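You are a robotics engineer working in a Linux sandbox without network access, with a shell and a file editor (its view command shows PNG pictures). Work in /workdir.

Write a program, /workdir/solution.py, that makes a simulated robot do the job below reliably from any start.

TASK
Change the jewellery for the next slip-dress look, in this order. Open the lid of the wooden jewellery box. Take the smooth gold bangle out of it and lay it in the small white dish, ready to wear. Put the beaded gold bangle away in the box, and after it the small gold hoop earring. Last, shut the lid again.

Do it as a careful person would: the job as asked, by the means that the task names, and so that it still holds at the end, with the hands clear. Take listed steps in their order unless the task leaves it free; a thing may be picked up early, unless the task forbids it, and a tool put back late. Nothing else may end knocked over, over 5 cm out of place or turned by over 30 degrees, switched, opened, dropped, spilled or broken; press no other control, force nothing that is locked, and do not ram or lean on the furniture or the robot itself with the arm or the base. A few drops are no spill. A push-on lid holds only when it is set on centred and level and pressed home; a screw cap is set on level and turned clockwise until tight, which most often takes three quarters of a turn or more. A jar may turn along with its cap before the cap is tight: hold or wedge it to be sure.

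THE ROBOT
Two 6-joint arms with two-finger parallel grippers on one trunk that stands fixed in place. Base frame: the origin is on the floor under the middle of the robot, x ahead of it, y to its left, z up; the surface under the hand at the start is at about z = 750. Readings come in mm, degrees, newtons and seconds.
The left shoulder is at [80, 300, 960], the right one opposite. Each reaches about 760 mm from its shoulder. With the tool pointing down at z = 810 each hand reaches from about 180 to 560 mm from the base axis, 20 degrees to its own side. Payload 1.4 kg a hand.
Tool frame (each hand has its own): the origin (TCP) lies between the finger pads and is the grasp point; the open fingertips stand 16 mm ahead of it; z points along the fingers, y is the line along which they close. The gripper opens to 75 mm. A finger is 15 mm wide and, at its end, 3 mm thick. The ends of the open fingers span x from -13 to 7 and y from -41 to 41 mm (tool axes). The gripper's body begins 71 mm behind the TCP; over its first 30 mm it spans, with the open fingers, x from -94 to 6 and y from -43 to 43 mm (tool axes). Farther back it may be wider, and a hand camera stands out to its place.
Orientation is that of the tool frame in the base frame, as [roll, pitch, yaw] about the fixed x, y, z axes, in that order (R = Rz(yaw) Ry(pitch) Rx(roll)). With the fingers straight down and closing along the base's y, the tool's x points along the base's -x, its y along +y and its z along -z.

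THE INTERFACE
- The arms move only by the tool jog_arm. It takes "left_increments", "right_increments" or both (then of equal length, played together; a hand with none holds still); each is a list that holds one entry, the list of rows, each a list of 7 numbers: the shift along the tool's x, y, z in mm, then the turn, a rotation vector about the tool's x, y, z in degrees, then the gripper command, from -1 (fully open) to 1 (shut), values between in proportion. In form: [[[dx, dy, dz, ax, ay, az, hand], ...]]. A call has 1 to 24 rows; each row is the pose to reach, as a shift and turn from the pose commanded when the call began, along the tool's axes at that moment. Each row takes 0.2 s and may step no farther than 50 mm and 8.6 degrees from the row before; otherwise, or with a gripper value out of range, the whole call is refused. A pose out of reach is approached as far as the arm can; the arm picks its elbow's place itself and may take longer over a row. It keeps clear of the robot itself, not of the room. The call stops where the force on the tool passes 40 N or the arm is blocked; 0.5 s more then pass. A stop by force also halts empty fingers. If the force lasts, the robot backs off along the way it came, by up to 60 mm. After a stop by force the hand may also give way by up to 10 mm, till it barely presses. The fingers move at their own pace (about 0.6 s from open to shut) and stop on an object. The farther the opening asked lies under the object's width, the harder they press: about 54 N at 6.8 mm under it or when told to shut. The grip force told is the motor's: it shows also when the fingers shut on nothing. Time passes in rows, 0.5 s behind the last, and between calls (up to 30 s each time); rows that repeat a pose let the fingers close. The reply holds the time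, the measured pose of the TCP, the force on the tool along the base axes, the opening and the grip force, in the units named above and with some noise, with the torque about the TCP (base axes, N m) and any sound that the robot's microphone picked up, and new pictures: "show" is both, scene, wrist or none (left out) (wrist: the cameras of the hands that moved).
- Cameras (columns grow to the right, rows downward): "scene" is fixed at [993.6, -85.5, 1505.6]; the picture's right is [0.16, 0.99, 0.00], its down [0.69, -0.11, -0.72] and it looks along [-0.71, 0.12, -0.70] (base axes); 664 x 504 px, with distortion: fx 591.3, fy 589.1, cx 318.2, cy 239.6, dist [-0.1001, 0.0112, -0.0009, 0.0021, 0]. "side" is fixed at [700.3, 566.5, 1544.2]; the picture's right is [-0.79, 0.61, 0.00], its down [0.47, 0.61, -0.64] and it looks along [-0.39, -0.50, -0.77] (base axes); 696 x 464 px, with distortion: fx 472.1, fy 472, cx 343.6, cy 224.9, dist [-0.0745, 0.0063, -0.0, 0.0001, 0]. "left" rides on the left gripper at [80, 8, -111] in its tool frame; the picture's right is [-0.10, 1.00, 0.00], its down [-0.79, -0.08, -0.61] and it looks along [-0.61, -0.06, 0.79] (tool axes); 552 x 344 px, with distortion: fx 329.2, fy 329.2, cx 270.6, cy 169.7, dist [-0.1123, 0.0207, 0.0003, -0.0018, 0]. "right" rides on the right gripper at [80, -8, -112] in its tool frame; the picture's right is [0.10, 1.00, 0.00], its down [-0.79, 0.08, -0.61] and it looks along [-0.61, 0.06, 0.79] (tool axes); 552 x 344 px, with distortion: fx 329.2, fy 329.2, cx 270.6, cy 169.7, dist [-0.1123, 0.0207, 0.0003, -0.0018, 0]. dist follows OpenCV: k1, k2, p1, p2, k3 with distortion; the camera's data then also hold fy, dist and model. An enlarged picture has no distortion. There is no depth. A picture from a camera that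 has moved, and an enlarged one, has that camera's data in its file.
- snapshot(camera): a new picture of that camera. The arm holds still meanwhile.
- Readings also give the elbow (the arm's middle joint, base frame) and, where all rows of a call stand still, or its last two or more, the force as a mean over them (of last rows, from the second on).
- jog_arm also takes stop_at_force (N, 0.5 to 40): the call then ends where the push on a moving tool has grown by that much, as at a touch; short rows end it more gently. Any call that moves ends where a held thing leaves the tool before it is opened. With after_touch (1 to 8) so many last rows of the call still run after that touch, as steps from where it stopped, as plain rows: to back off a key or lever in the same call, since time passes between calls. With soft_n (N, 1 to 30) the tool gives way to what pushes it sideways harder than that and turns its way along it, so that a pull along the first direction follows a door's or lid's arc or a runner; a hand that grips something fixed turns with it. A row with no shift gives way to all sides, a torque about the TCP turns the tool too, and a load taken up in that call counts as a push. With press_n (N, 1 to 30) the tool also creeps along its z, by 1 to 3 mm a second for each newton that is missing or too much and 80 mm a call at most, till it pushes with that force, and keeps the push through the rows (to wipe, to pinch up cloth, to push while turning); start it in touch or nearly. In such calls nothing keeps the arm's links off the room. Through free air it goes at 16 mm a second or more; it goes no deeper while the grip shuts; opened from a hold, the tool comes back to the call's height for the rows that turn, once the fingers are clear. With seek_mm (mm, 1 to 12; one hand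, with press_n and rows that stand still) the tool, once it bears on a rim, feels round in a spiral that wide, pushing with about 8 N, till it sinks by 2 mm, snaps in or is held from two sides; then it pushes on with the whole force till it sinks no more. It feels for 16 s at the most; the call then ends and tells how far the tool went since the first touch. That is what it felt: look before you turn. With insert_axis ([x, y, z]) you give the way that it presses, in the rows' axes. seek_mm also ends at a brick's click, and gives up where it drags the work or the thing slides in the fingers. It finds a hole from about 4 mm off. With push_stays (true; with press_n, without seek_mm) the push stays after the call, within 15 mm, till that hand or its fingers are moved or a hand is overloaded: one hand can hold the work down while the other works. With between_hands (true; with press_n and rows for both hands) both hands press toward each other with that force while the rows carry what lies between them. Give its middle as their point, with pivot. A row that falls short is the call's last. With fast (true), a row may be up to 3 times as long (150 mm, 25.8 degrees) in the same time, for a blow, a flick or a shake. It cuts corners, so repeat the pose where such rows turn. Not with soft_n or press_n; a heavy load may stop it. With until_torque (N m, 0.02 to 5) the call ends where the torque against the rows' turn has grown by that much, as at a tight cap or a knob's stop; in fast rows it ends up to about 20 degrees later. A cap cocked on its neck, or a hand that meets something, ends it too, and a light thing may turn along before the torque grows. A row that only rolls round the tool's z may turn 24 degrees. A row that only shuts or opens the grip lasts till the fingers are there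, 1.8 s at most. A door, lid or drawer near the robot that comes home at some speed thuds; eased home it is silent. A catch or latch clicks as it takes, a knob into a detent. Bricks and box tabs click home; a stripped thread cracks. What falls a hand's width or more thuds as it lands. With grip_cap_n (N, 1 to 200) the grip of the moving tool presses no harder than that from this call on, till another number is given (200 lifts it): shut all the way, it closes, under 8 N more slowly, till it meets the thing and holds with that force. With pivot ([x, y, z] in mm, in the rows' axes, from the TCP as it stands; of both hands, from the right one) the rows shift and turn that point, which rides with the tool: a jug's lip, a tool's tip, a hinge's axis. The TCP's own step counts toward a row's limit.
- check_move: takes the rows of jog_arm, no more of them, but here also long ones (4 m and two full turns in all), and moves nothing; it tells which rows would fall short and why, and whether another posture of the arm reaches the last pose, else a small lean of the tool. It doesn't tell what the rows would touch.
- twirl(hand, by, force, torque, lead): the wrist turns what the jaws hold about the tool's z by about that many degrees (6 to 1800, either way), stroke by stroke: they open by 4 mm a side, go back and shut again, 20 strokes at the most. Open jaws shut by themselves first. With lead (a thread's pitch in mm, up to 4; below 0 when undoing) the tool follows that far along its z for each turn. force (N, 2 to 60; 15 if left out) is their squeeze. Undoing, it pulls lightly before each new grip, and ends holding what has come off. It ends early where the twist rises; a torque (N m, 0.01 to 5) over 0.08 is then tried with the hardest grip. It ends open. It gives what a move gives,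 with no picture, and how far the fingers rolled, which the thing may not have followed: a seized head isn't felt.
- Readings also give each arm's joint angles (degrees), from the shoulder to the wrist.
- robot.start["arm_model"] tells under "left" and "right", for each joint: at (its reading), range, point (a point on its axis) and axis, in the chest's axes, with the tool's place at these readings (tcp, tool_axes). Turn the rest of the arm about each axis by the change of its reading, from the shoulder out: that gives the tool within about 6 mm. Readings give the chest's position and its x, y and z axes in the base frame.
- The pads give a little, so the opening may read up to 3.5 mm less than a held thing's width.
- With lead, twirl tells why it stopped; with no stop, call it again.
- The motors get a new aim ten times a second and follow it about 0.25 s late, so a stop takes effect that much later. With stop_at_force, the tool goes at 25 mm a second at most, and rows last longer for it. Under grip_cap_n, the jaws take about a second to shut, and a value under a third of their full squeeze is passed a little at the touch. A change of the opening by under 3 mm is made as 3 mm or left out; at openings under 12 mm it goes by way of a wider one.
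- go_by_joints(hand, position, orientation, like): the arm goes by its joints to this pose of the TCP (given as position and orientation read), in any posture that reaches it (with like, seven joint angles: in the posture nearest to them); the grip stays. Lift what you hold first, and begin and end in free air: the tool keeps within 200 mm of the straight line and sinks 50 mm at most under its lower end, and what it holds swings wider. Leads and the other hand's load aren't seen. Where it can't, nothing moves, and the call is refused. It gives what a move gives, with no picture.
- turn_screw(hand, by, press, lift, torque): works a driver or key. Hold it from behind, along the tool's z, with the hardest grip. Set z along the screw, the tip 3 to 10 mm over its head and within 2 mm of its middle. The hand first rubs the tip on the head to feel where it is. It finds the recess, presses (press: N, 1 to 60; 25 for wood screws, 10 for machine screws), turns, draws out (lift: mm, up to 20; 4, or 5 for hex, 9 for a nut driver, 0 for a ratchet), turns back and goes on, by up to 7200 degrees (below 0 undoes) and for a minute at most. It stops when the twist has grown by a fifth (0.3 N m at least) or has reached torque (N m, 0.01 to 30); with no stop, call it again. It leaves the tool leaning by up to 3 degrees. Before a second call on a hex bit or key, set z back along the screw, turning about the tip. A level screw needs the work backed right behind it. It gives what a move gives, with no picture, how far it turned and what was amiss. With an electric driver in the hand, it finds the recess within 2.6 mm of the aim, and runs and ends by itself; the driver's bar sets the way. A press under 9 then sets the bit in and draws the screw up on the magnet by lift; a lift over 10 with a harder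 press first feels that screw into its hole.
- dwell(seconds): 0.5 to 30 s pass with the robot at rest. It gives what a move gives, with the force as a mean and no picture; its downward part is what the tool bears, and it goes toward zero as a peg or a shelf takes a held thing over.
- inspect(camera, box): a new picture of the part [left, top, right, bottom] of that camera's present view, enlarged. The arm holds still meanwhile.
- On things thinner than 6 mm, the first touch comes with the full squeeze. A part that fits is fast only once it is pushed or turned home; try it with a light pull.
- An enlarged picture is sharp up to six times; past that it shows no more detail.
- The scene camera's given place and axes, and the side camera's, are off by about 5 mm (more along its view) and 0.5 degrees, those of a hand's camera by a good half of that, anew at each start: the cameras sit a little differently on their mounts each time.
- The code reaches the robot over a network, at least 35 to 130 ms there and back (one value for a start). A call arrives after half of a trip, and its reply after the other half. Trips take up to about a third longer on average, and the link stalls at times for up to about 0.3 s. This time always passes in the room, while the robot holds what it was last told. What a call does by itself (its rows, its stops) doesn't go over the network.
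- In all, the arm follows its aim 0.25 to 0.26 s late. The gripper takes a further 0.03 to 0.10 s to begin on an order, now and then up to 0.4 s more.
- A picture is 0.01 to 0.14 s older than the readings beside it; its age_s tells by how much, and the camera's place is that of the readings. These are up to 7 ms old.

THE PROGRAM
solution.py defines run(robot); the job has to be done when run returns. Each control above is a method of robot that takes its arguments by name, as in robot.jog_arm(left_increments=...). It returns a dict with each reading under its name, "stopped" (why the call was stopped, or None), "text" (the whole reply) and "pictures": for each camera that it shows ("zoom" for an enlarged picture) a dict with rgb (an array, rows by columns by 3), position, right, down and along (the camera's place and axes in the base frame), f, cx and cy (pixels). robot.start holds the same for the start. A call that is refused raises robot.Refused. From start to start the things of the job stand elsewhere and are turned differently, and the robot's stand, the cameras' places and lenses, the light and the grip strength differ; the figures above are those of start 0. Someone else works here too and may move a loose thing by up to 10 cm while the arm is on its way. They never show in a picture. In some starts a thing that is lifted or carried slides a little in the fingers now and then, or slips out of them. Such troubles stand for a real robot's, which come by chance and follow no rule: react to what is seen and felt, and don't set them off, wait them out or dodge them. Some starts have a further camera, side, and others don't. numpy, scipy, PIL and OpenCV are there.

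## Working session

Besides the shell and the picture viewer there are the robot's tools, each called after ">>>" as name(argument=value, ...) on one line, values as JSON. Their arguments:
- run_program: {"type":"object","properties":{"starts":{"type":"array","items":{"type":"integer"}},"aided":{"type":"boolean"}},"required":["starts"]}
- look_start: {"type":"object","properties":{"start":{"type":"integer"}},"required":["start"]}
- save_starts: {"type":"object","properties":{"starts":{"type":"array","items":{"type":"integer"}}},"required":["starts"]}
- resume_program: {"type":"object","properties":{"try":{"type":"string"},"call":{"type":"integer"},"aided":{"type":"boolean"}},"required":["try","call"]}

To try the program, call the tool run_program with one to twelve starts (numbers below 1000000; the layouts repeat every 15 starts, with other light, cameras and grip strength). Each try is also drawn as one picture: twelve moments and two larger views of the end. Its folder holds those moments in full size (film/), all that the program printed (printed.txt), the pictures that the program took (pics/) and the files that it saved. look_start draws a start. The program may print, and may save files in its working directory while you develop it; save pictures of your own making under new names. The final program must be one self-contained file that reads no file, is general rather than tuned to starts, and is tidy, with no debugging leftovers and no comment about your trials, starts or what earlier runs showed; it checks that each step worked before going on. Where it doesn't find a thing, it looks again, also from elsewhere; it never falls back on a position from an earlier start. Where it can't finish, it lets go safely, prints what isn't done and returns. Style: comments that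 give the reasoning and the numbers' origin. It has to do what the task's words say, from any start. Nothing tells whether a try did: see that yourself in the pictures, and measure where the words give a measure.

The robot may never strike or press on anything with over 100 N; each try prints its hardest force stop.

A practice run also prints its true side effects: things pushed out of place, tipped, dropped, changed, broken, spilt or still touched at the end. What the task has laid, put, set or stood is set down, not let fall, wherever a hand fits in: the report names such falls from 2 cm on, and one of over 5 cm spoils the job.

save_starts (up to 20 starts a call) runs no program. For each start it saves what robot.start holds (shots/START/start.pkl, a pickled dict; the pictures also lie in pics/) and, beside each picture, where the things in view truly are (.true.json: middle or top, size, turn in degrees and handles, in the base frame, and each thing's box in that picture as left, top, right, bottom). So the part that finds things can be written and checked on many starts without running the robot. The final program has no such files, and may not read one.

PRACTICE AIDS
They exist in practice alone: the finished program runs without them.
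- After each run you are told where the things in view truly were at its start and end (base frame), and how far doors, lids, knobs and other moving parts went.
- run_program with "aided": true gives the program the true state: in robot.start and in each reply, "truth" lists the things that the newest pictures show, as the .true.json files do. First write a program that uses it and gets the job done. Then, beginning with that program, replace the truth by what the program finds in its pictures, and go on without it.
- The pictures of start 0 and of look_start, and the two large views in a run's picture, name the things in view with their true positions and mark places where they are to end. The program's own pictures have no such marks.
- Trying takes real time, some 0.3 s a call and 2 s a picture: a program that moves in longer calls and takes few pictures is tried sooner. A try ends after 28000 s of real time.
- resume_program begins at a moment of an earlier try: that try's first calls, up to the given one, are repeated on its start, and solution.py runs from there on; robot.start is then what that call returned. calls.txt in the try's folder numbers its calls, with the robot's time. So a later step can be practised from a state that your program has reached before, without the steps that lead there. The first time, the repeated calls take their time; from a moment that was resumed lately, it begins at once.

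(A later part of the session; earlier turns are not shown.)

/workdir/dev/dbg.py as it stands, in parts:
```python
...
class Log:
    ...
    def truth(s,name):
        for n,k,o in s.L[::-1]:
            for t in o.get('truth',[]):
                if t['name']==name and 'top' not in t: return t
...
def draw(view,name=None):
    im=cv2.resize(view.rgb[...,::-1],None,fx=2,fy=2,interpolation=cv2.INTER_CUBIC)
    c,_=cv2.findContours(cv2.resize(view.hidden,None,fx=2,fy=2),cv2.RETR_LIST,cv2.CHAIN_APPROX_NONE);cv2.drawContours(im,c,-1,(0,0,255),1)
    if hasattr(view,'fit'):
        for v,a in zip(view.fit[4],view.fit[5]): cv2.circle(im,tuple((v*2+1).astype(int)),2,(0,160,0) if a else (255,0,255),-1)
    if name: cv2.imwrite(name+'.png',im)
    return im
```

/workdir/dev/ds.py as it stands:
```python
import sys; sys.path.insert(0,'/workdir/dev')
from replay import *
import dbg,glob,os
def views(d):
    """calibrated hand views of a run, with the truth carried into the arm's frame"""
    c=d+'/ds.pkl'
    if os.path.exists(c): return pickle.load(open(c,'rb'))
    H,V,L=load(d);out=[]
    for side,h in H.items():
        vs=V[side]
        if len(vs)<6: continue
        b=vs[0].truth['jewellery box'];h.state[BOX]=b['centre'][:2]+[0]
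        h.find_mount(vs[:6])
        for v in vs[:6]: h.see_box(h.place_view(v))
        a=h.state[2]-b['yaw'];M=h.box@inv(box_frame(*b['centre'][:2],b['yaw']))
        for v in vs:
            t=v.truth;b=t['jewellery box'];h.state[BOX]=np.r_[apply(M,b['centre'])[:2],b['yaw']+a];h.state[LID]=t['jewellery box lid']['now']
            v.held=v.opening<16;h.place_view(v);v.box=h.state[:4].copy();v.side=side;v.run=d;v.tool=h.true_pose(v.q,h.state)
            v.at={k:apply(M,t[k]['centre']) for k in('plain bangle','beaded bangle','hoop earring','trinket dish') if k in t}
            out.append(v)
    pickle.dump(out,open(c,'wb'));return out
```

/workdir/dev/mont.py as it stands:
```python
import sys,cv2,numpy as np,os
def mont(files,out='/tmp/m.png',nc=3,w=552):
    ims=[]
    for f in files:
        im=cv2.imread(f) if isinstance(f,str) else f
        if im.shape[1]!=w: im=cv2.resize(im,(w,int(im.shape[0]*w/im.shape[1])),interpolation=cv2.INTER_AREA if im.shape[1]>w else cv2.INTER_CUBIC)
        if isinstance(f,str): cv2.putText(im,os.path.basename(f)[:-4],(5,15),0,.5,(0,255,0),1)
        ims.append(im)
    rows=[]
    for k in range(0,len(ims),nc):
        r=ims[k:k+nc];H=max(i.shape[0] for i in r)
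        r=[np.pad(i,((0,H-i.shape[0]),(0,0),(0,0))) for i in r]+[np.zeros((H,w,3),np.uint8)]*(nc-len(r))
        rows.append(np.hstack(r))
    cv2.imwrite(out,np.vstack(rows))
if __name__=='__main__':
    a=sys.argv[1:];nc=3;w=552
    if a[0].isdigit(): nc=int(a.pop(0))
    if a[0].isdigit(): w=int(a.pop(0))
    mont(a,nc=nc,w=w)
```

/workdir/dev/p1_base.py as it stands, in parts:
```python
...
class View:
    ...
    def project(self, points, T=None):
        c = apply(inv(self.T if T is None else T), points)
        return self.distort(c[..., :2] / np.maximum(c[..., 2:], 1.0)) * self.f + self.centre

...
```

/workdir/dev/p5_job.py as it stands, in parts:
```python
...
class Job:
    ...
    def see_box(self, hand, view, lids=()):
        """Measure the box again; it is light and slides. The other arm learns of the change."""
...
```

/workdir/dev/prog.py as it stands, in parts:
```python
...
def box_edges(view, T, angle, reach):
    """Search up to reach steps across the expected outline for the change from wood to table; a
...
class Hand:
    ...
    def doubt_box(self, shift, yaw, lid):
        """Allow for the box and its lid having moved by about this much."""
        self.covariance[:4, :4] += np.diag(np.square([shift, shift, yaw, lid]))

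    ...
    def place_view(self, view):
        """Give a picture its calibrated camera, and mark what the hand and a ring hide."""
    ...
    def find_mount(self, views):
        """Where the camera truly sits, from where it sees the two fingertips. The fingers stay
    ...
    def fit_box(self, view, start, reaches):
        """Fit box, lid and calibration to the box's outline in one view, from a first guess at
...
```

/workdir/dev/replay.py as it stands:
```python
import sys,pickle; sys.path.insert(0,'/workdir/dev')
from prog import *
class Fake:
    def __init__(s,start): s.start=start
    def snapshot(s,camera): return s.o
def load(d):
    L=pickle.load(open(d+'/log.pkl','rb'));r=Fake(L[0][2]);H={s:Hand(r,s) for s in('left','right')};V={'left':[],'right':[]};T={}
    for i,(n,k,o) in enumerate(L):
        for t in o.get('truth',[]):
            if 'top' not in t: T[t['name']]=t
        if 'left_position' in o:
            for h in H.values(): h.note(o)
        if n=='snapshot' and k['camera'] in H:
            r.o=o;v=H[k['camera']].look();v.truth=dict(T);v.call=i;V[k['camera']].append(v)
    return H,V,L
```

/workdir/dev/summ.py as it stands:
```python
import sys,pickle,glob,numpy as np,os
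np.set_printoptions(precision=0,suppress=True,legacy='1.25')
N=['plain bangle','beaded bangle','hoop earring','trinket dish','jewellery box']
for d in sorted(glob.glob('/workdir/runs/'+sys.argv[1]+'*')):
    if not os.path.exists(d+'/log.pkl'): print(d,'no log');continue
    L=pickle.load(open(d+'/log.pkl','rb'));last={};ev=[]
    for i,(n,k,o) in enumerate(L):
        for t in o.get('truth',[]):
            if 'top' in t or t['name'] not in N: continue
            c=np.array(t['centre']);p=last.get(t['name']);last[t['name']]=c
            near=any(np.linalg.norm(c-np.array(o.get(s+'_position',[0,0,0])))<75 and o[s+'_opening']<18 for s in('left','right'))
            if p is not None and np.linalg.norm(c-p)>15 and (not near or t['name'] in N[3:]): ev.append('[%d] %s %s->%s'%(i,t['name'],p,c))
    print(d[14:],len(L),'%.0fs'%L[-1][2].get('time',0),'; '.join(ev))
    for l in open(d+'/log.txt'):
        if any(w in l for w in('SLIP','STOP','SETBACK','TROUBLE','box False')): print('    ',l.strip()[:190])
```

>>> run_program(starts=[3,5,6,7,8,9,10,13], aided=true)

```text
start 3: the program ran to its end; ended at 220 s after 139 calls; force stops 0; side effects: none; picture: runs/015_start3/film.png
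truly, at the start (base frame, mm): jewellery box lid middle [479.0, -10.0, 804.0], turned to -0.0 degrees (shut 0.0, open 105.0); trinket dish top [439.0, 145.0, 754.0], turned 4.0 degrees; beaded bangle middle [410.0, 299.0, 755.0], turned 33.0 degrees; hoop earring middle [387.0, -201.0, 752.0], turned -95.0 degrees; notebook cover middle [440.0, -373.0, 757.0], turned to 0.0 degrees (shut 178.0, open 0.0); trinket dish middle [439.0, 145.0, 759.0], turned 4.0 degrees; green pen middle [463.0, -464.0, 763.0], turned -1.0 degrees; ribbon marker middle [305.0, -446.0, 733.0]; open notebook middle [440.0, -525.0, 755.0], turned 0.0 degrees; jewellery box middle [480.0, -10.0, 775.0], turned 0.0 degrees; scented candle middle [718.0, 347.0, 806.0], turned -40.0 degrees; soft leather tie belt middle [757.0, -312.0, 768.0], its own corners [[744.0, -328.0, 779.0], [769.0, -297.0, 776.0], [762.0, -293.0, 754.0], [737.0, -323.0, 754.0]], 8% lying open; spiral notepad middle [713.0, 134.0, 754.0], turned -55.0 degrees; scented candle middle [762.0, 442.0, 806.0], turned 0.0 degrees; round tray middle [775.0, 388.0, 757.0], turned 0.0 degrees; scented candle middle [815.0, 368.0, 800.0], turned -75.0 degrees
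truly, at the end (base frame, mm): jewellery box lid middle [480.0, -9.0, 804.0], turned to -0.0 degrees (shut 0.0, open 105.0); plain bangle middle [440.0, 143.0, 759.0], turned -43.0 degrees; trinket dish top [439.0, 145.0, 754.0], turned 4.0 degrees; beaded bangle middle [480.0, 17.0, 761.0], turned 28.0 degrees; jewellery box top [481.0, -9.0, 756.0], turned 1.0 degrees; hoop earring middle [477.0, -54.0, 758.0], turned -132.0 degrees; notebook cover middle [440.0, -373.0, 757.0], turned to 0.0 degrees (shut 178.0, open 0.0); ribbon marker middle [305.0, -446.0, 733.0]; trinket dish middle [439.0, 145.0, 759.0], turned 4.0 degrees; green pen middle [463.0, -464.0, 763.0], turned -1.0 degrees; open notebook middle [440.0, -525.0, 755.0], turned 0.0 degrees; jewellery box middle [481.0, -9.0, 775.0], turned 1.0 degrees; scented candle middle [718.0, 347.0, 806.0], turned -40.0 degrees; spiral notepad middle [713.0, 134.0, 754.0], turned -55.0 degrees; soft leather tie belt middle [757.0, -312.0, 768.0], its own corners [[744.0, -328.0, 779.0], [769.0, -297.0, 776.0], [762.0, -293.0, 754.0], [737.0, -323.0, 754.0]], 8% lying open
truly, parts that move: jewellery box lid turns from 0 (shut) to 105 (open) degrees: -0 at the start, -0 to 105 on the way, -0 at the end; notebook cover turns from 178 (shut) to 0 (open) degrees: 0 at the start, 0 to 0 on the way, 0 at the end
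Trying again: the box has moved

start 5: the program ran to its end; ended at 260 s after 157 calls; force stops 0; side effects: none; picture: runs/015_start5/film.png
truly, at the start (base frame, mm): jewellery box lid middle [479.0, -60.0, 804.0], turned to -0.0 degrees (shut 0.0, open 105.0); trinket dish top [536.0, 148.0, 754.0], turned 34.0 degrees; beaded bangle middle [388.0, 269.0, 755.0], turned 125.0 degrees; hoop earring middle [494.0, -222.0, 752.0], turned 108.0 degrees; notebook cover middle [440.0, -423.0, 757.0], turned to 0.0 degrees (shut 178.0, open 0.0); trinket dish middle [536.0, 148.0, 759.0], turned 34.0 degrees; green pen middle [463.0, -514.0, 763.0], turned -1.0 degrees; ribbon marker middle [305.0, -496.0, 733.0]; jewellery box middle [480.0, -60.0, 775.0], turned 0.0 degrees; open notebook middle [440.0, -575.0, 755.0], turned 0.0 degrees; scented candle middle [718.0, 297.0, 806.0], turned -40.0 degrees; soft leather tie belt middle [757.0, -362.0, 768.0], its own corners [[744.0, -378.0, 779.0], [769.0, -347.0, 776.0], [762.0, -343.0, 754.0], [737.0, -373.0, 754.0]], 8% lying open; scented candle middle [762.0, 392.0, 806.0], turned 0.0 degrees; round tray middle [775.0, 338.0, 757.0], turned 0.0 degrees; spiral notepad middle [713.0, 84.0, 754.0], turned -55.0 degrees; scented candle middle [815.0, 318.0, 800.0], turned -75.0 degrees
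truly, at the end (base frame, mm): jewellery box lid middle [485.0, -57.0, 804.0], turned to -0.0 degrees (shut 0.0, open 105.0); plain bangle middle [530.0, 149.0, 760.0], turned 36.0 degrees; trinket dish top [533.0, 152.0, 754.0], turned 34.0 degrees; beaded bangle middle [484.0, -34.0, 761.0], turned 117.0 degrees; jewellery box top [486.0, -57.0, 756.0], turned 1.0 degrees; hoop earring middle [474.0, -98.0, 758.0], turned -174.0 degrees; notebook cover middle [440.0, -423.0, 757.0], turned to 0.0 degrees (shut 178.0, open 0.0); ribbon marker middle [305.0, -496.0, 733.0]; green pen middle [463.0, -514.0, 763.0], turned -1.0 degrees; trinket dish middle [533.0, 152.0, 759.0], turned 34.0 degrees; jewellery box middle [486.0, -57.0, 775.0], turned 1.0 degrees; open notebook middle [440.0, -575.0, 755.0], turned 0.0 degrees; scented candle middle [718.0, 297.0, 806.0], turned -40.0 degrees; scented candle middle [762.0, 392.0, 806.0], turned 0.0 degrees
truly, parts that move: jewellery box lid turns from 0 (shut) to 105 (open) degrees: -0 at the start, -0 to 105 on the way, -0 at the end; notebook cover turns from 178 (shut) to 0 (open) degrees: 0 at the start, 0 to 0 on the way, 0 at the end

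start 6: the program ran to its end; ended at 247 s after 146 calls; force stops 0; side effects: none; picture: runs/015_start6/film.png
truly, at the start (base frame, mm): jewellery box lid middle [479.0, -60.0, 804.0], turned to -0.0 degrees (shut 0.0, open 105.0); trinket dish top [489.0, 116.0, 754.0], turned -83.0 degrees; beaded bangle middle [419.0, 256.0, 755.0], turned -89.0 degrees; hoop earring middle [515.0, -261.0, 752.0], turned 55.0 degrees; notebook cover middle [440.0, -423.0, 757.0], turned to 0.0 degrees (shut 178.0, open 0.0); trinket dish middle [489.0, 116.0, 759.0], turned -83.0 degrees; green pen middle [463.0, -514.0, 763.0], turned -1.0 degrees; ribbon marker middle [305.0, -496.0, 733.0]; jewellery box middle [480.0, -60.0, 775.0], turned 0.0 degrees; open notebook middle [440.0, -575.0, 755.0], turned 0.0 degrees; scented candle middle [718.0, 297.0, 806.0], turned -40.0 degrees; soft leather tie belt middle [757.0, -362.0, 768.0], its own corners [[744.0, -378.0, 779.0], [769.0, -347.0, 776.0], [762.0, -343.0, 754.0], [737.0, -373.0, 754.0]], 8% lying open; scented candle middle [762.0, 392.0, 806.0], turned 0.0 degrees; round tray middle [775.0, 338.0, 757.0], turned 0.0 degrees; spiral notepad middle [713.0, 84.0, 754.0], turned -55.0 degrees; scented candle middle [815.0, 318.0, 800.0], turned -75.0 degrees
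truly, at the end (base frame, mm): jewellery box lid middle [480.0, -59.0, 804.0], turned to -0.0 degrees (shut 0.0, open 105.0); plain bangle middle [486.0, 120.0, 759.0], turned -30.0 degrees; trinket dish top [489.0, 116.0, 754.0], turned -83.0 degrees; beaded bangle middle [479.0, -37.0, 761.0], turned -90.0 degrees; jewellery box top [481.0, -59.0, 756.0], turned 2.0 degrees; hoop earring middle [468.0, -104.0, 758.0], turned 7.0 degrees; notebook cover middle [440.0, -423.0, 757.0], turned to 0.0 degrees (shut 178.0, open 0.0); ribbon marker middle [305.0, -496.0, 733.0]; green pen middle [463.0, -514.0, 763.0], turned -1.0 degrees; trinket dish middle [489.0, 116.0, 759.0], turned -83.0 degrees; jewellery box middle [481.0, -59.0, 775.0], turned 2.0 degrees; open notebook middle [440.0, -575.0, 755.0], turned 0.0 degrees; scented candle middle [718.0, 297.0, 806.0], turned -40.0 degrees; soft leather tie belt middle [757.0, -362.0, 768.0], its own corners [[744.0, -378.0, 779.0], [769.0, -347.0, 776.0], [762.0, -343.0, 754.0], [737.0, -373.0, 754.0]], 8% lying open
truly, parts that move: jewellery box lid turns from 0 (shut) to 105 (open) degrees: -0 at the start, -0 to 105 on the way, -0 at the end; notebook cover turns from 178 (shut) to 0 (open) degrees: 0 at the start, 0 to 0 on the way, 0 at the end
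Trying again: the right arm was stopped: stopped in row 4 (right hand): the held thing left the tool; the commanded pose is now the measured one

start 7: the program ran to its end; ended at 169 s after 96 calls; force stops 0; side effects: none; picture: runs/015_start7/film.png
truly, at the start (base frame, mm): jewellery box lid middle [479.0, -60.0, 804.0], turned to -0.0 degrees (shut 0.0, open 105.0); trinket dish top [522.0, 150.0, 754.0], turned 154.0 degrees; beaded bangle middle [445.0, 343.0, 755.0], turned -54.0 degrees; hoop earring middle [589.0, -160.0, 752.0], turned 29.0 degrees; notebook cover middle [440.0, -423.0, 757.0], turned to 0.0 degrees (shut 178.0, open 0.0); trinket dish middle [522.0, 150.0, 759.0], turned 154.0 degrees; green pen middle [463.0, -514.0, 763.0], turned -1.0 degrees; ribbon marker middle [305.0, -496.0, 733.0]; jewellery box middle [480.0, -60.0, 775.0], turned 0.0 degrees; open notebook middle [440.0, -575.0, 755.0], turned 0.0 degrees; scented candle middle [718.0, 297.0, 806.0], turned -40.0 degrees; soft leather tie belt middle [757.0, -362.0, 768.0], its own corners [[744.0, -378.0, 779.0], [769.0, -347.0, 776.0], [762.0, -343.0, 754.0], [737.0, -373.0, 754.0]], 8% lying open; scented candle middle [762.0, 392.0, 806.0], turned 0.0 degrees; round tray middle [775.0, 338.0, 757.0], turned 0.0 degrees; spiral notepad middle [713.0, 84.0, 754.0], turned -55.0 degrees; scented candle middle [815.0, 318.0, 800.0], turned -75.0 degrees
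truly, at the end (base frame, mm): jewellery box lid middle [561.0, -57.0, 859.0], turned to 104.8 degrees (shut 0.0, open 105.0); plain bangle middle [524.0, 154.0, 759.0], turned 4.0 degrees; trinket dish top [522.0, 150.0, 754.0], turned 154.0 degrees; beaded bangle middle [483.0, -34.0, 761.0], turned -77.0 degrees; jewellery box top [482.0, -57.0, 756.0], turned 1.0 degrees; hoop earring middle [589.0, -160.0, 752.0], turned 29.0 degrees; notebook cover middle [440.0, -423.0, 757.0], turned to 0.0 degrees (shut 178.0, open 0.0); ribbon marker middle [305.0, -496.0, 733.0]; trinket dish middle [522.0, 150.0, 759.0], turned 154.0 degrees; green pen middle [463.0, -514.0, 763.0], turned -1.0 degrees; jewellery box middle [482.0, -57.0, 775.0], turned 1.0 degrees; open notebook middle [440.0, -575.0, 755.0], turned 0.0 degrees; scented candle middle [718.0, 297.0, 806.0], turned -40.0 degrees; scented candle middle [762.0, 392.0, 806.0], turned 0.0 degrees
truly, parts that move: jewellery box lid turns from 0 (shut) to 105 (open) degrees: -0 at the start, -0 to 104.8 on the way, 104.8 at the end; notebook cover turns from 178 (shut) to 0 (open) degrees: 0 at the start, 0 to 0 on the way, 0 at the end
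Not done, as neither hand can take the earring: put the earring in the box; shut the lid.

start 8: the program ran to its end; ended at 233 s after 137 calls; force stops 0; side effects: none; picture: runs/015_start8/film.png
truly, at the start (base frame, mm): jewellery box lid middle [479.0, -10.0, 804.0], turned to -0.0 degrees (shut 0.0, open 105.0); trinket dish top [407.0, 155.0, 754.0], turned -149.0 degrees; beaded bangle middle [565.0, 342.0, 755.0], turned -55.0 degrees; hoop earring middle [589.0, -186.0, 752.0], turned 22.0 degrees; notebook cover middle [440.0, -373.0, 757.0], turned to 0.0 degrees (shut 178.0, open 0.0); trinket dish middle [407.0, 155.0, 759.0], turned -149.0 degrees; green pen middle [463.0, -464.0, 763.0], turned -1.0 degrees; ribbon marker middle [305.0, -446.0, 733.0]; open notebook middle [440.0, -525.0, 755.0], turned 0.0 degrees; jewellery box middle [480.0, -10.0, 775.0], turned 0.0 degrees; scented candle middle [718.0, 347.0, 806.0], turned -40.0 degrees; soft leather tie belt middle [757.0, -312.0, 768.0], its own corners [[744.0, -328.0, 779.0], [769.0, -297.0, 776.0], [762.0, -293.0, 754.0], [737.0, -323.0, 754.0]], 8% lying open; spiral notepad middle [713.0, 134.0, 754.0], turned -55.0 degrees; scented candle middle [762.0, 442.0, 806.0], turned 0.0 degrees; round tray middle [775.0, 388.0, 757.0], turned 0.0 degrees; scented candle middle [815.0, 368.0, 800.0], turned -75.0 degrees
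truly, at the end (base frame, mm): jewellery box lid middle [487.0, -7.0, 804.0], turned to -0.0 degrees (shut 0.0, open 105.0); plain bangle middle [407.0, 157.0, 758.0], turned 2.0 degrees; trinket dish top [407.0, 155.0, 754.0], turned -149.0 degrees; beaded bangle middle [486.0, 20.0, 761.0], turned -83.0 degrees; jewellery box top [488.0, -7.0, 756.0], turned 1.0 degrees; hoop earring middle [474.0, -51.0, 758.0], turned -3.0 degrees; notebook cover middle [440.0, -373.0, 757.0], turned to 0.0 degrees (shut 178.0, open 0.0); ribbon marker middle [305.0, -446.0, 733.0]; trinket dish middle [407.0, 155.0, 759.0], turned -149.0 degrees; green pen middle [463.0, -464.0, 763.0], turned -1.0 degrees; open notebook middle [440.0, -525.0, 755.0], turned 0.0 degrees; jewellery box middle [488.0, -7.0, 775.0], turned 1.0 degrees; scented candle middle [718.0, 347.0, 806.0], turned -40.0 degrees; soft leather tie belt middle [757.0, -312.0, 768.0], its own corners [[744.0, -328.0, 779.0], [769.0, -297.0, 776.0], [762.0, -293.0, 754.0], [737.0, -323.0, 754.0]], 8% lying open
truly, parts that move: jewellery box lid turns from 0 (shut) to 105 (open) degrees: -0 at the start, -0 to 105 on the way, -0 at the end; notebook cover turns from 178 (shut) to 0 (open) degrees: 0 at the start, 0 to 0 on the way, 0 at the end
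Trying again: the box has moved

start 9: the program ran to its end; ended at 178 s after 113 calls; force stops 0; side effects: none; picture: runs/015_start9/film.png
truly, at the start (base frame, mm): jewellery box lid middle [479.0, -60.0, 804.0], turned to -0.0 degrees (shut 0.0, open 105.0); trinket dish top [396.0, 135.0, 754.0], turned -134.0 degrees; beaded bangle middle [446.0, 346.0, 755.0], turned 146.0 degrees; hoop earring middle [499.0, -218.0, 752.0], turned 155.0 degrees; notebook cover middle [440.0, -423.0, 757.0], turned to 0.0 degrees (shut 178.0, open 0.0); trinket dish middle [396.0, 135.0, 759.0], turned -134.0 degrees; green pen middle [463.0, -514.0, 763.0], turned -1.0 degrees; ribbon marker middle [305.0, -496.0, 733.0]; jewellery box middle [480.0, -60.0, 775.0], turned 0.0 degrees; open notebook middle [440.0, -575.0, 755.0], turned 0.0 degrees; scented candle middle [718.0, 297.0, 806.0], turned -40.0 degrees; soft leather tie belt middle [757.0, -362.0, 768.0], its own corners [[744.0, -378.0, 779.0], [769.0, -347.0, 776.0], [762.0, -343.0, 754.0], [737.0, -373.0, 754.0]], 8% lying open; scented candle middle [762.0, 392.0, 806.0], turned 0.0 degrees; round tray middle [775.0, 338.0, 757.0], turned 0.0 degrees; spiral notepad middle [713.0, 84.0, 754.0], turned -55.0 degrees; scented candle middle [815.0, 318.0, 800.0], turned -75.0 degrees
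truly, at the end (base frame, mm): jewellery box lid middle [561.0, -57.0, 858.0], turned to 105.0 degrees (shut 0.0, open 105.0); plain bangle middle [385.0, 145.0, 764.0], turned -52.0 degrees; trinket dish top [396.0, 135.0, 754.0], turned -134.0 degrees; beaded bangle middle [446.0, 346.0, 755.0], turned 146.0 degrees; jewellery box top [481.0, -59.0, 756.0], turned 2.0 degrees; hoop earring middle [499.0, -218.0, 752.0], turned 155.0 degrees; notebook cover middle [440.0, -423.0, 757.0], turned to 0.0 degrees (shut 178.0, open 0.0); trinket dish middle [396.0, 135.0, 759.0], turned -134.0 degrees; ribbon marker middle [305.0, -496.0, 733.0]; green pen middle [463.0, -514.0, 763.0], turned -1.0 degrees; jewellery box middle [481.0, -59.0, 775.0], turned 2.0 degrees; open notebook middle [440.0, -575.0, 755.0], turned 0.0 degrees; scented candle middle [718.0, 297.0, 806.0], turned -40.0 degrees; scented candle middle [762.0, 392.0, 806.0], turned 0.0 degrees
truly, parts that move: jewellery box lid turns from 0 (shut) to 105 (open) degrees: -0 at the start, -0 to 105 on the way, 105 at the end; notebook cover turns from 178 (shut) to 0 (open) degrees: 0 at the start, 0 to 0 on the way, 0 at the end
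Trying again: the smooth bangle isn't where it was
Trying again: the smooth bangle isn't where it was
Trying again: the smooth bangle isn't where it was
Trying again: the smooth bangle isn't where it was
Trying again: the smooth bangle isn't where it was
Trying again: the smooth bangle isn't where it was
Trying again: the smooth bangle isn't where it was
Trying again: the smooth bangle isn't where it was
Not done, as the smooth bangle won't go into its place: lay the smooth bangle in the dish; put the beaded bangle in the box; put the earring in the box; shut the lid.

start 10: the program ran to its end; ended at 231 s after 141 calls; force stops 0; side effects: none; picture: runs/015_start10/film.png
truly, at the start (base frame, mm): jewellery box lid middle [479.0, -60.0, 804.0], turned to -0.0 degrees (shut 0.0, open 105.0); trinket dish top [472.0, 109.0, 754.0], turned 109.0 degrees; beaded bangle middle [412.0, 374.0, 755.0], turned 0.0 degrees; hoop earring middle [357.0, -187.0, 752.0], turned 148.0 degrees; notebook cover middle [440.0, -423.0, 757.0], turned to 0.0 degrees (shut 178.0, open 0.0); trinket dish middle [472.0, 109.0, 759.0], turned 109.0 degrees; green pen middle [463.0, -514.0, 763.0], turned -1.0 degrees; jewellery box middle [480.0, -60.0, 775.0], turned 0.0 degrees; open notebook middle [440.0, -575.0, 755.0], turned 0.0 degrees; scented candle middle [718.0, 297.0, 806.0], turned -40.0 degrees; soft leather tie belt middle [757.0, -362.0, 768.0], its own corners [[744.0, -378.0, 779.0], [769.0, -347.0, 776.0], [762.0, -343.0, 754.0], [737.0, -373.0, 754.0]], 8% lying open; round tray middle [775.0, 338.0, 757.0], turned 0.0 degrees; spiral notepad middle [713.0, 84.0, 754.0], turned -55.0 degrees; scented candle middle [815.0, 318.0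, 800.0], turned -75.0 degrees
truly, at the end (base frame, mm): jewellery box lid middle [480.0, -60.0, 804.0], turned to -0.0 degrees (shut 0.0, open 105.0); plain bangle middle [471.0, 117.0, 759.0], turned -39.0 degrees; trinket dish top [474.0, 114.0, 754.0], turned 108.0 degrees; beaded bangle middle [480.0, -36.0, 761.0], turned -32.0 degrees; jewellery box top [481.0, -60.0, 756.0], turned 0.0 degrees; hoop earring middle [474.0, -98.0, 758.0], turned -140.0 degrees; notebook cover middle [440.0, -423.0, 757.0], turned to 0.0 degrees (shut 178.0, open 0.0); ribbon marker middle [305.0, -496.0, 733.0]; trinket dish middle [474.0, 114.0, 759.0], turned 108.0 degrees; green pen middle [463.0, -514.0, 763.0], turned -1.0 degrees; jewellery box middle [481.0, -60.0, 775.0], turned 0.0 degrees; open notebook middle [440.0, -575.0, 755.0], turned 0.0 degrees; scented candle middle [718.0, 297.0, 806.0], turned -40.0 degrees
truly, parts that move: jewellery box lid turns from 0 (shut) to 105 (open) degrees: -0 at the start, -0 to 105 on the way, -0 at the end; notebook cover turns from 178 (shut) to 0 (open) degrees: 0 at the start, 0 to 0 on the way, 0 at the end

start 13: the program ran to its end; ended at 229 s after 135 calls; force stops 0; side effects: none; picture: runs/015_start13/film.png
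truly, at the start (base frame, mm): jewellery box lid middle [479.0, -60.0, 804.0], turned to -0.0 degrees (shut 0.0, open 105.0); trinket dish top [513.0, 130.0, 754.0], turned 6.0 degrees; beaded bangle middle [341.0, 330.0, 755.0], turned -20.0 degrees; hoop earring middle [597.0, -218.0, 752.0], turned -63.0 degrees; notebook cover middle [440.0, -423.0, 757.0], turned to 0.0 degrees (shut 178.0, open 0.0); trinket dish middle [513.0, 130.0, 759.0], turned 6.0 degrees; green pen middle [463.0, -514.0, 763.0], turned -1.0 degrees; ribbon marker middle [305.0, -496.0, 733.0]; jewellery box middle [480.0, -60.0, 775.0], turned 0.0 degrees; open notebook middle [440.0, -575.0, 755.0], turned 0.0 degrees; scented candle middle [718.0, 297.0, 806.0], turned -40.0 degrees; soft leather tie belt middle [757.0, -362.0, 768.0], its own corners [[744.0, -378.0, 779.0], [769.0, -347.0, 776.0], [762.0, -343.0, 754.0], [737.0, -373.0, 754.0]], 8% lying open; scented candle middle [762.0, 392.0, 806.0], turned 0.0 degrees; round tray middle [775.0, 338.0, 757.0], turned 0.0 degrees; spiral notepad middle [713.0, 84.0, 754.0], turned -55.0 degrees; scented candle middle [815.0, 318.0, 800.0], turned -75.0 degrees
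truly, at the end (base frame, mm): jewellery box lid middle [479.0, -58.0, 804.0], turned to -0.0 degrees (shut 0.0, open 105.0); plain bangle middle [516.0, 132.0, 759.0], turned 0.0 degrees; trinket dish top [513.0, 130.0, 754.0], turned 6.0 degrees; beaded bangle middle [483.0, -36.0, 761.0], turned -31.0 degrees; jewellery box top [480.0, -58.0, 756.0], turned 1.0 degrees; hoop earring middle [468.0, -101.0, 758.0], turned -79.0 degrees; notebook cover middle [440.0, -423.0, 757.0], turned to 0.0 degrees (shut 178.0, open 0.0); ribbon marker middle [305.0, -496.0, 733.0]; trinket dish middle [513.0, 130.0, 759.0], turned 6.0 degrees; green pen middle [463.0, -514.0, 763.0], turned -1.0 degrees; jewellery box middle [480.0, -58.0, 775.0], turned 1.0 degrees; open notebook middle [440.0, -575.0, 755.0], turned 0.0 degrees; scented candle middle [718.0, 297.0, 806.0], turned -40.0 degrees; scented candle middle [762.0, 392.0, 806.0], turned 0.0 degrees
truly, parts that move: jewellery box lid turns from 0 (shut) to 105 (open) degrees: -0 at the start, -0 to 105 on the way, -0 at the end; notebook cover turns from 178 (shut) to 0 (open) degrees: 0 at the start, 0 to 0 on the way, 0 at the end
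```

```bash
cd /workdir; python dev/summ.py 015; echo; grep -v "cal " runs/015_start9/log.txt | cut -c1-200 | sed -n '6,30p'; echo; tail -4 runs/015_start7/log.txt | cut -c1-200; echo; grep -B6 -A8 SLIP runs/015_start6/log.txt | cut -c1-200; grep -h -B2 -A2 "box has moved" runs/015_start[38]/log.txt | cut -c1-200
```

```text
015_start10 142 231s 
015_start13 136 229s 
015_start3 140 220s 
     [122]    box False [482.3  -6.3   1.2 106.5] [0. 0. 0. 0.] [0] 105.0
     [122] SETBACK the box has moved
     [128]    box False [481.9  -5.6   1.2 106.2] [0. 0. 0. 0.] [0] 105.0
015_start5 158 260s 
015_start6 147 247s 
     [126] STOP stopped in row 4 (right hand): the held thing left the tool; the commanded pose is now the measured one 12.8 [535.3 -60.  937.3]
     [128] SETBACK the right arm was stopped: stopped in row 4 (right hand): the held thing left the tool; the commanded pose is now the measured one
015_start7 97 169s 
     [95] TROUBLE neither hand can take the earring
015_start8 138 233s 
     [29]    box False [471.1  -4.7  -0.    0. ] [0. 0. 0. 0.] (0.43037974683544306, 142, 79) -0.0
     [29] SETBACK the box has moved
     [35]    box False [472.1  -5.5  -0.    0. ] [0. 0. 0. 0.] (0.4155844155844156, 140, 77) -0.0
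015_start9 114 178s 
     [69] SETBACK the smooth bangle isn't where it was
     [75] SETBACK the smooth bangle isn't where it was
     [81] SETBACK the smooth bangle isn't where it was
     [87] SETBACK the smooth bangle isn't where it was
     [93] SETBACK the smooth bangle isn't where it was
     [99] SETBACK the smooth bangle isn't where it was
     [105] SETBACK the smooth bangle isn't where it was
     [111] SETBACK the smooth bangle isn't where it was
     [111] TROUBLE the smooth bangle won't go into its place

[41]    match d [393.6 134.2 767. ] 0.81 1.00 45 False
[41]    match d [223.8 293.2 767. ] 0.43 1.00 120 False
[43]    match d [392.4 134.8 767. ] 0.80 1.00 45 False
[45]    box True [479.  -61.8   1.9 106.2] [ 1.4 -2.8 -0.1  0.9] (0.9117647058823529, 126, 24) 104.8
[45]    match smooth bangle [479.6 -63.  759. ] 0.74 1.00 120.0 1.3
[45] plan left smooth bangle [('17.8', 15, 19, -1), ('10.4', 20, 4, -1), ('10.3', 25, 4, -1), ('10.3', 25, -11, 1)]
[48]   hover [0.6 3.  0. ] 0.78 0.69
[52]   down [-1.2  3.   1.8] [-0.6  0.8 -2.3  0.2  0.4  0.1] ([481.0, -59.0, 759.0], 2.0, 0)
[53]   width 6.5 [ 1.9 -1.  -2.3 -0.3 -0.3  0.1] ([484.0, -61.0, 759.0], 6.0, 0)
[54]   lifted 5.1 ([469.0, -56.0, 812.0], -16.0, 27)
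[56]   in hand 0.14 0.69 [ 5.1 -0.  -5.5] [12.5 11.7 -0. ]
[56]    match d [391.8 139.  767. ] 0.74 0.67 30 False
[61]   placed [ 0.9 -0.3  1.6 -0.1 -0.3  0. ] 4.9 ([385.0, 146.0, 768.0], -53.0, 21)
[63]   released ([385.0, 145.0, 764.0], -52.0, 14)
[66]    match smooth bangle [381.8 145.  759. ] 0.60 1.00 330.0 2.3
[66]    match d [393.2 136.  767. ] 0.70 0.72 45 False
[66] plan left smooth bangle [('8.9', 15, 34, -1), ('11.9', 15, -26, 1), ('9.5', 20, 34, -1), ('12.5', 20, -26, 1)]
[69]   hover [1.8 0.  0. ] 0.25 0.81
[69] SETBACK the smooth bangle isn't where it was
[72]    match smooth bangle [381.8 145.  759. ] 0.52 1.00 140.0 2.2
[72]    match d [393.2 134.2 767. ] 0.68 0.69 45 False
[72] plan left smooth bangle [('8.1', 15, 19, -1), ('9.6', 15, -101, 1), ('8.8', 20, 19, -1), ('10.2', 20, -101, 1)]
[75]   hover [1.8 1.2 0. ] 0.26 0.83
[75] SETBACK the smooth bangle isn't where it was
[78]    match smooth bangle [381.2 144.4 759. ] 0.51 1.00 140.0 1.9

[95] plan right earring []
[95] plan left earring []
[95] plan right earring []
[95] TROUBLE neither hand can take the earring

[119]    box True [482.3  -6.3   1.2 106.5] [ 0.4 -0.1  0.1  0.4] (0.9166666666666666, 106, 12) 105.0
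[122]    box False [482.3  -6.3   1.2 106.5] [0. 0. 0. 0.] [0] 105.0
[122] SETBACK the box has moved
[125]    box True [481.9  -5.6   1.2 106.2] [-0.4  0.6  0.  -0.2] (1.0, 102, 11) 105.0
[128]    box False [481.9  -5.6   1.2 106.2] [0. 0. 0. 0.] [0] 105.0
--
[26] cal right 6 [ 1.2 -1.  -3.1] [471.1  -4.7  -0.    0.   -0.   -0.5  -1.4   2.9  -0.5   1.3] ['0.89', '0.90', '0.92', '1.00', '0.92', '0.98']
[29]    box False [471.1  -4.7  -0.    0. ] [0. 0. 0. 0.] (0.43037974683544306, 142, 79) -0.0
[29] SETBACK the box has moved
[32]    box True [472.1  -5.5  -0.    0. ] [ 0.9 -0.8  0.   0. ] (0.8840579710144928, 138, 69) -0.0
[35]    box False [472.1  -5.5  -0.    0. ] [0. 0. 0. 0.] (0.4155844155844156, 140, 77) -0.0
```

```bash
cd /workdir; for s in 3 5 6 7 8 9 10 13; do echo "== $s"; grep -h "plan\|down\|width\|lifted\|in hand\|released" runs/015_start$s/log.txt | sed -e 's/plan //' | python -c "
import sys,re
o=''
for l in sys.stdin:
    l=re.sub(r'^\[\d+\] +','',l.strip())
    if l.startswith(('left','right')):
        c=eval(l[l.index('['):]);
        if c: b=min(c,key=lambda x:float(x[0]));o+='\n%s %s %s'%(l[:1],l.split()[1][:4],b[1:])
    elif l.startswith('down'): m=re.findall(r'\[([^\]]*)\]',l);o+=' dz%s g%s'%(m[0].split()[2],m[1].split()[:3])
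    elif l.startswith('width'): o+=' w'+l.split()[1]+' t'+l.split()[-1][:-1]
    elif l.startswith('lifted'): o+=' L'+l.split()[1]+' t'+l.split()[-1][:-1]
    elif l.startswith('in hand'): o+=' H'+re.sub(' +',' ',l[7:])
print(o.replace(\"'\",'').strip())"; done; sed -n '/\[11[5-9]\]/,$p' runs/015_start6/log.txt | cut -c1-170
```

```text
== 3
l smoo (20, 9, -1) dz2.2 g[-0.4, 0.4, -1.] w4.7 t11 L4.7 t12 H 0.62 0.75 [-7.3 4.5 3.5] [-2.6 9.7 -0. ]
l bead (20, 1, 1) dz5. g[-1.2, -0.4, -2.2] w12.1 t0 L12.1 t1 H 0.62 0.64 [ 4. -4. 0.] [0. 0. 0.]
r earr (20, 17, -1) dz1.6 g[-0.3, -0.1, -0.5] w4.7 t0 L3.1 t19 H 0.49 0.78 [-8.5 3.6 5.9] [-18.4 15.5 0.1]
== 5
r smoo (45, -1, -1) dz0. g[3.1, 1.6, 0.4] w6.2 t2 L6.2 t3 H 0.70 0.72 [ 3. -1. -0.] [0. 0. 0.]
l bead (20, -6, 1) dz1.7 g[-0.9, 0.4, 0.6] w12.9 t0 L12.6 t0 H 0.56 0.67 [ 3. -3. 0.] [0. 0. 0.]
r earr (15, 10, 1) dz2.6 g[0.5, 0.5, -2.4] w4.8 t2 L4.8 t6 H 0.40 0.75 [-12.4 -12.3 -2.8] [25.6 15.7 0.1]
== 6
l smoo (25, 4, -1) dz1.1 g[1.2, -0.2, -0.3] w6.6 t0 L6.0 t16 H 0.44 0.75 [-10.2 6.7 -0.4] [11.9 12.3 -0.1]
l bead (25, -7, 1) dz-0.2 g[0.9, -0.6, 1.3] w13.2 t0 L13.0 t0 H 0.27 0.67 [ 9. 3.3 -3.8] [-5.9 0.9 0. ]
r earr (20, 35, -1) dz3.4 g[0.1, -0.8, -4.] w4.2 t2 L3.2 t7 H 0.29 0.67 [ 0. 1.8 -2.9] [11.8 2.2 -0. ]
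== 7
l smoo (25, -12, 1) dz-0.3 g[-0.4, 0.7, 0.1] w4.8 t7 L4.8 t9 H 0.79 0.81 [-10.3 -4.5 3.9] [ 8.3 5.5 -0.1]
l bead (20, 5, 1) dz0.1 g[0.9, -0., -0.3] w9.9 t0 L9.9 t1 H 0.60 0.69 [-0. -3. 0.] [0. 0. 0.]
== 8
l smoo (20, -20, 1) dz1. g[0.8, 0.2, -2.] w4.8 t12 L4.8 t16 H 0.80 0.78 [-6.3 -2.5 3.5] [ 8.5 5.2 -0. ]
l bead (20, 5, 1) dz2.2 g[1., -0.9, -3.6] w9.9 t0 L9.9 t1 H 0.27 0.67 [ 3. -3. 0.] [0. 0. 0.]
r earr (20, 13, -1) dz0.3 g[-0.2, 0.7, -2.8] w3.1 t13 L3.1 t14 H 0.35 0.78 [-9.9 1.4 3.6] [-6.5 15.8 -0. ]
== 9
l smoo (25, 4, -1) dz1.8 g[-0.6, 0.8, -2.3] w6.5 t0 L5.1 t27 H 0.14 0.69 [ 5.1 -0. -5.5] [12.5 11.7 -0. ]
l smoo (15, 34, -1)
l smoo (15, 19, -1)
l smoo (15, 19, -1)
l smoo (15, 19, -1)
l smoo (15, 19, -1)
l smoo (15, 34, -1)
l smoo (15, 19, -1)
l smoo (15, 19, -1)
== 10
l smoo (20, 4, -1) dz1.9 g[0.7, -0.5, -1.7] w7.3 t0 L4.9 t22 H 0.40 0.78 [-8.8 1.7 -0.4] [15.5 19.3 -0.1]
l bead (20, 13, 1) dz3.6 g[-1.4, 0.6, -0.5] w9.8 t0 L9.7 t0 H 0.58 0.67 [ 3. -2. 0.] [0. 0. 0.]
r earr (15, 21, 1) dz2.3 g[-2.1, -0.8, -1.7] w3.4 t7 L3.4 t9 H 0.39 0.75 [-11.5 -12.5 -1.2] [17.6 16.5 0. ]
== 13
l smoo (25, -11, 1) dz0.9 g[0., 1.3, -1.7] w4.8 t5 L4.8 t6 H 0.80 0.81 [-10.3 -4.5 3.9] [ 8.5 5.3 -0. ]
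l bead (20, 6, 1) dz2.4 g[-3.9, 0.5, -0.5] w9.8 t0 L9.8 t1 H 0.45 0.72 [-3.3 -3. 0.1] [ 1.3 7.9 -0. ]
r earr (20, 8, -1) dz-0.5 g[1., -0.1, -2.3] w3.4 t14 L3.4 t18 H 0.28 0.69 [-7.9 1.7 0.8] [ 1.9 24.7 0. ]
[116]    box True [479.7 -57.8   1.6 104.4] [-2.3 -1.1  0.  -1. ] (0.9811320754716981, 144, 38) 104.3
[116]    match earring [ 466.6 -102.4  758.2] 0.59 1.00 0.0 False
[118]    box True [481.8 -57.2   1.6 103.3] [ 2.1  0.6 -0.  -1.1] (1.0, 111, 15) 104.3
[121]    box True [480.5 -57.6   0.8 102.8] [-1.3 -0.4 -0.7 -0.5] (0.8444444444444444, 45, 45) 104.3
[125] tab 29.6
[126] STOP stopped in row 4 (right hand): the held thing left the tool; the commanded pose is now the measured one 12.8 [535.3 -60.  937.3]
[126] swung 12.8 [88.5]
[128] SETBACK the right arm was stopped: stopped in row 4 (right hand): the held thing left the tool; the commanded pose is now the measured one
[131]    box True [481.9 -56.8   1.9 102.6] [ 1.4  0.7  1.1 14. ] (1.0, 113, 15) 104.9
[134]    box True [482.2 -57.    1.9 103.7] [ 0.3 -0.1 -0.1  1.1] (0.8518518518518519, 54, 54) 104.9
[138] tab 29.8
[140] swung 29.6 [0.8]
[145]    box True [482.7 -56.7   2.5  -0.3] [ 0.6  0.3  0.7 -1.1] (0.8985507246376812, 139, 69) -0.0
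```

```bash
cd /workdir; grep -v "cal " runs/015_start5/log.txt | cut -c1-190 | sed -n '4,24p'; cat > /tmp/a.py <<'F'
import sys; sys.path.insert(0,'/workdir/dev')
from ds import *
from mont import mont
ims=[]
for s,c in [(3,122),(8,29)]:
    H,V,L=load(f'runs/015_start{s}')
    side=L[c][1]['camera'];h=H[side];vs=V[side]
    h.state[BOX]=vs[0].truth['jewellery box']['centre'][:2]+[0]
    h.find_mount(vs[:6])
    for v in vs[:6]: h.see_box(h.place_view(v))
    v=[v for v in vs if v.call==c][0]
    if c>100:
        h.state[LID]=105
        for w in vs:
            if c-5<w.call<c: h.doubt_box(2,1,2);h.see_box(h.place_view(w))
    h.place_view(v)
    pts,sw,pix,nor,found=box_edges(v,inv(h.box)@v.T,h.lid,9)
    exp=v.project(pts,inv(h.box)@v.T)
    h.doubt_box(2,1,2)
    r=h.fit_box(v,h.state[:4],(9,6,4,3,3))
    print(s,side,h.state[:4],len(pts),found.sum(),r[0],r[1] is not None and r[1][:4])
    im=dbg.draw(v)
    for p in exp: cv2.circle(im,tuple((p*2+1).astype(int)),2,(255,0,0),-1)
    ims.append(im[:400])
mont(ims,nc=1,w=1104)
F
python /tmp/a.py
```

```text
[39]    box True [494.3 -55.6   1.2 106.1] [2.7 1.7 1.  0.9] (1.0, 106, 12) 104.6
[41]    match d [ 252.6 -279.4  767. ] 0.53 1.00 120 False
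[41]    match d [ 226.8 -284.8  767. ] 0.02 1.00 165 False
[41]    match d [542.4 130.6 767. ] 0.83 0.97 30 False
[41]    match d [271.2 364.  767. ] 0.37 1.00 30 False
[43]    match d [ 341.4 -432.4  767. ] 0.38 0.58 60 False
[45]    match d [542.4 148.  767. ] 0.56 1.00 45 False
[47]    box True [496.2 -55.9   1.2 105.7] [ 1.9 -0.3 -0.1 -0.3] (1.0, 121, 13) 104.6
[47]    match smooth bangle [496.9 -55.6 759. ] 0.76 1.00 30.0 1.4
[47] plan right smooth bangle [('19.2', 45, -1, -1), ('20.7', 45, 14, 1), ('23.0', 50, 74, 1)]
[50]   hover [ 1.2 -0.6  0. ] 0.65 0.22
[55]   down [0. 0. 0.] [ 3.1  1.6  0.4  0.6 -0.8 -0.1] ([485.0, -57.0, 759.0], 1.0, 0)
[56]   width 6.2 [ 3.5  1.   0.5  0.6 -0.8 -0.2] ([490.0, -55.0, 760.0], 7.0, 2)
[57]   lifted 6.2 ([486.0, -58.0, 820.0], 7.0, 3)
[59]   in hand 0.70 0.72 [ 3. -1. -0.] [0. 0. 0.]
[59]    match d [541.8 147.4 767. ] 0.52 0.78 30 False
[67]   placed [ 1.3 -0.2 -0.2 -0.1 -0.1 -0.1] 5.9 ([530.0, 148.0, 766.0], 36.0, 3)
[69]   released ([530.0, 149.0, 760.0], 36.0, 3)
[74]    match smooth bangle [540.4 148.8 759. ] 0.72 1.00 250.0 1.3
[74]    match d [543.4 153.  767. ] 0.37 0.56 30 False
[76]    match d [542.4 149.8 767. ] 0.44 1.00 45 False
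3 right [483.   -8.1   1.3 105. ] 34 22 0.0 False
8 right [471.8  -5.4  -0.1   0. ] 144 107 0.4430379746835443 [472.7  -5.   -0.    0.6]
```

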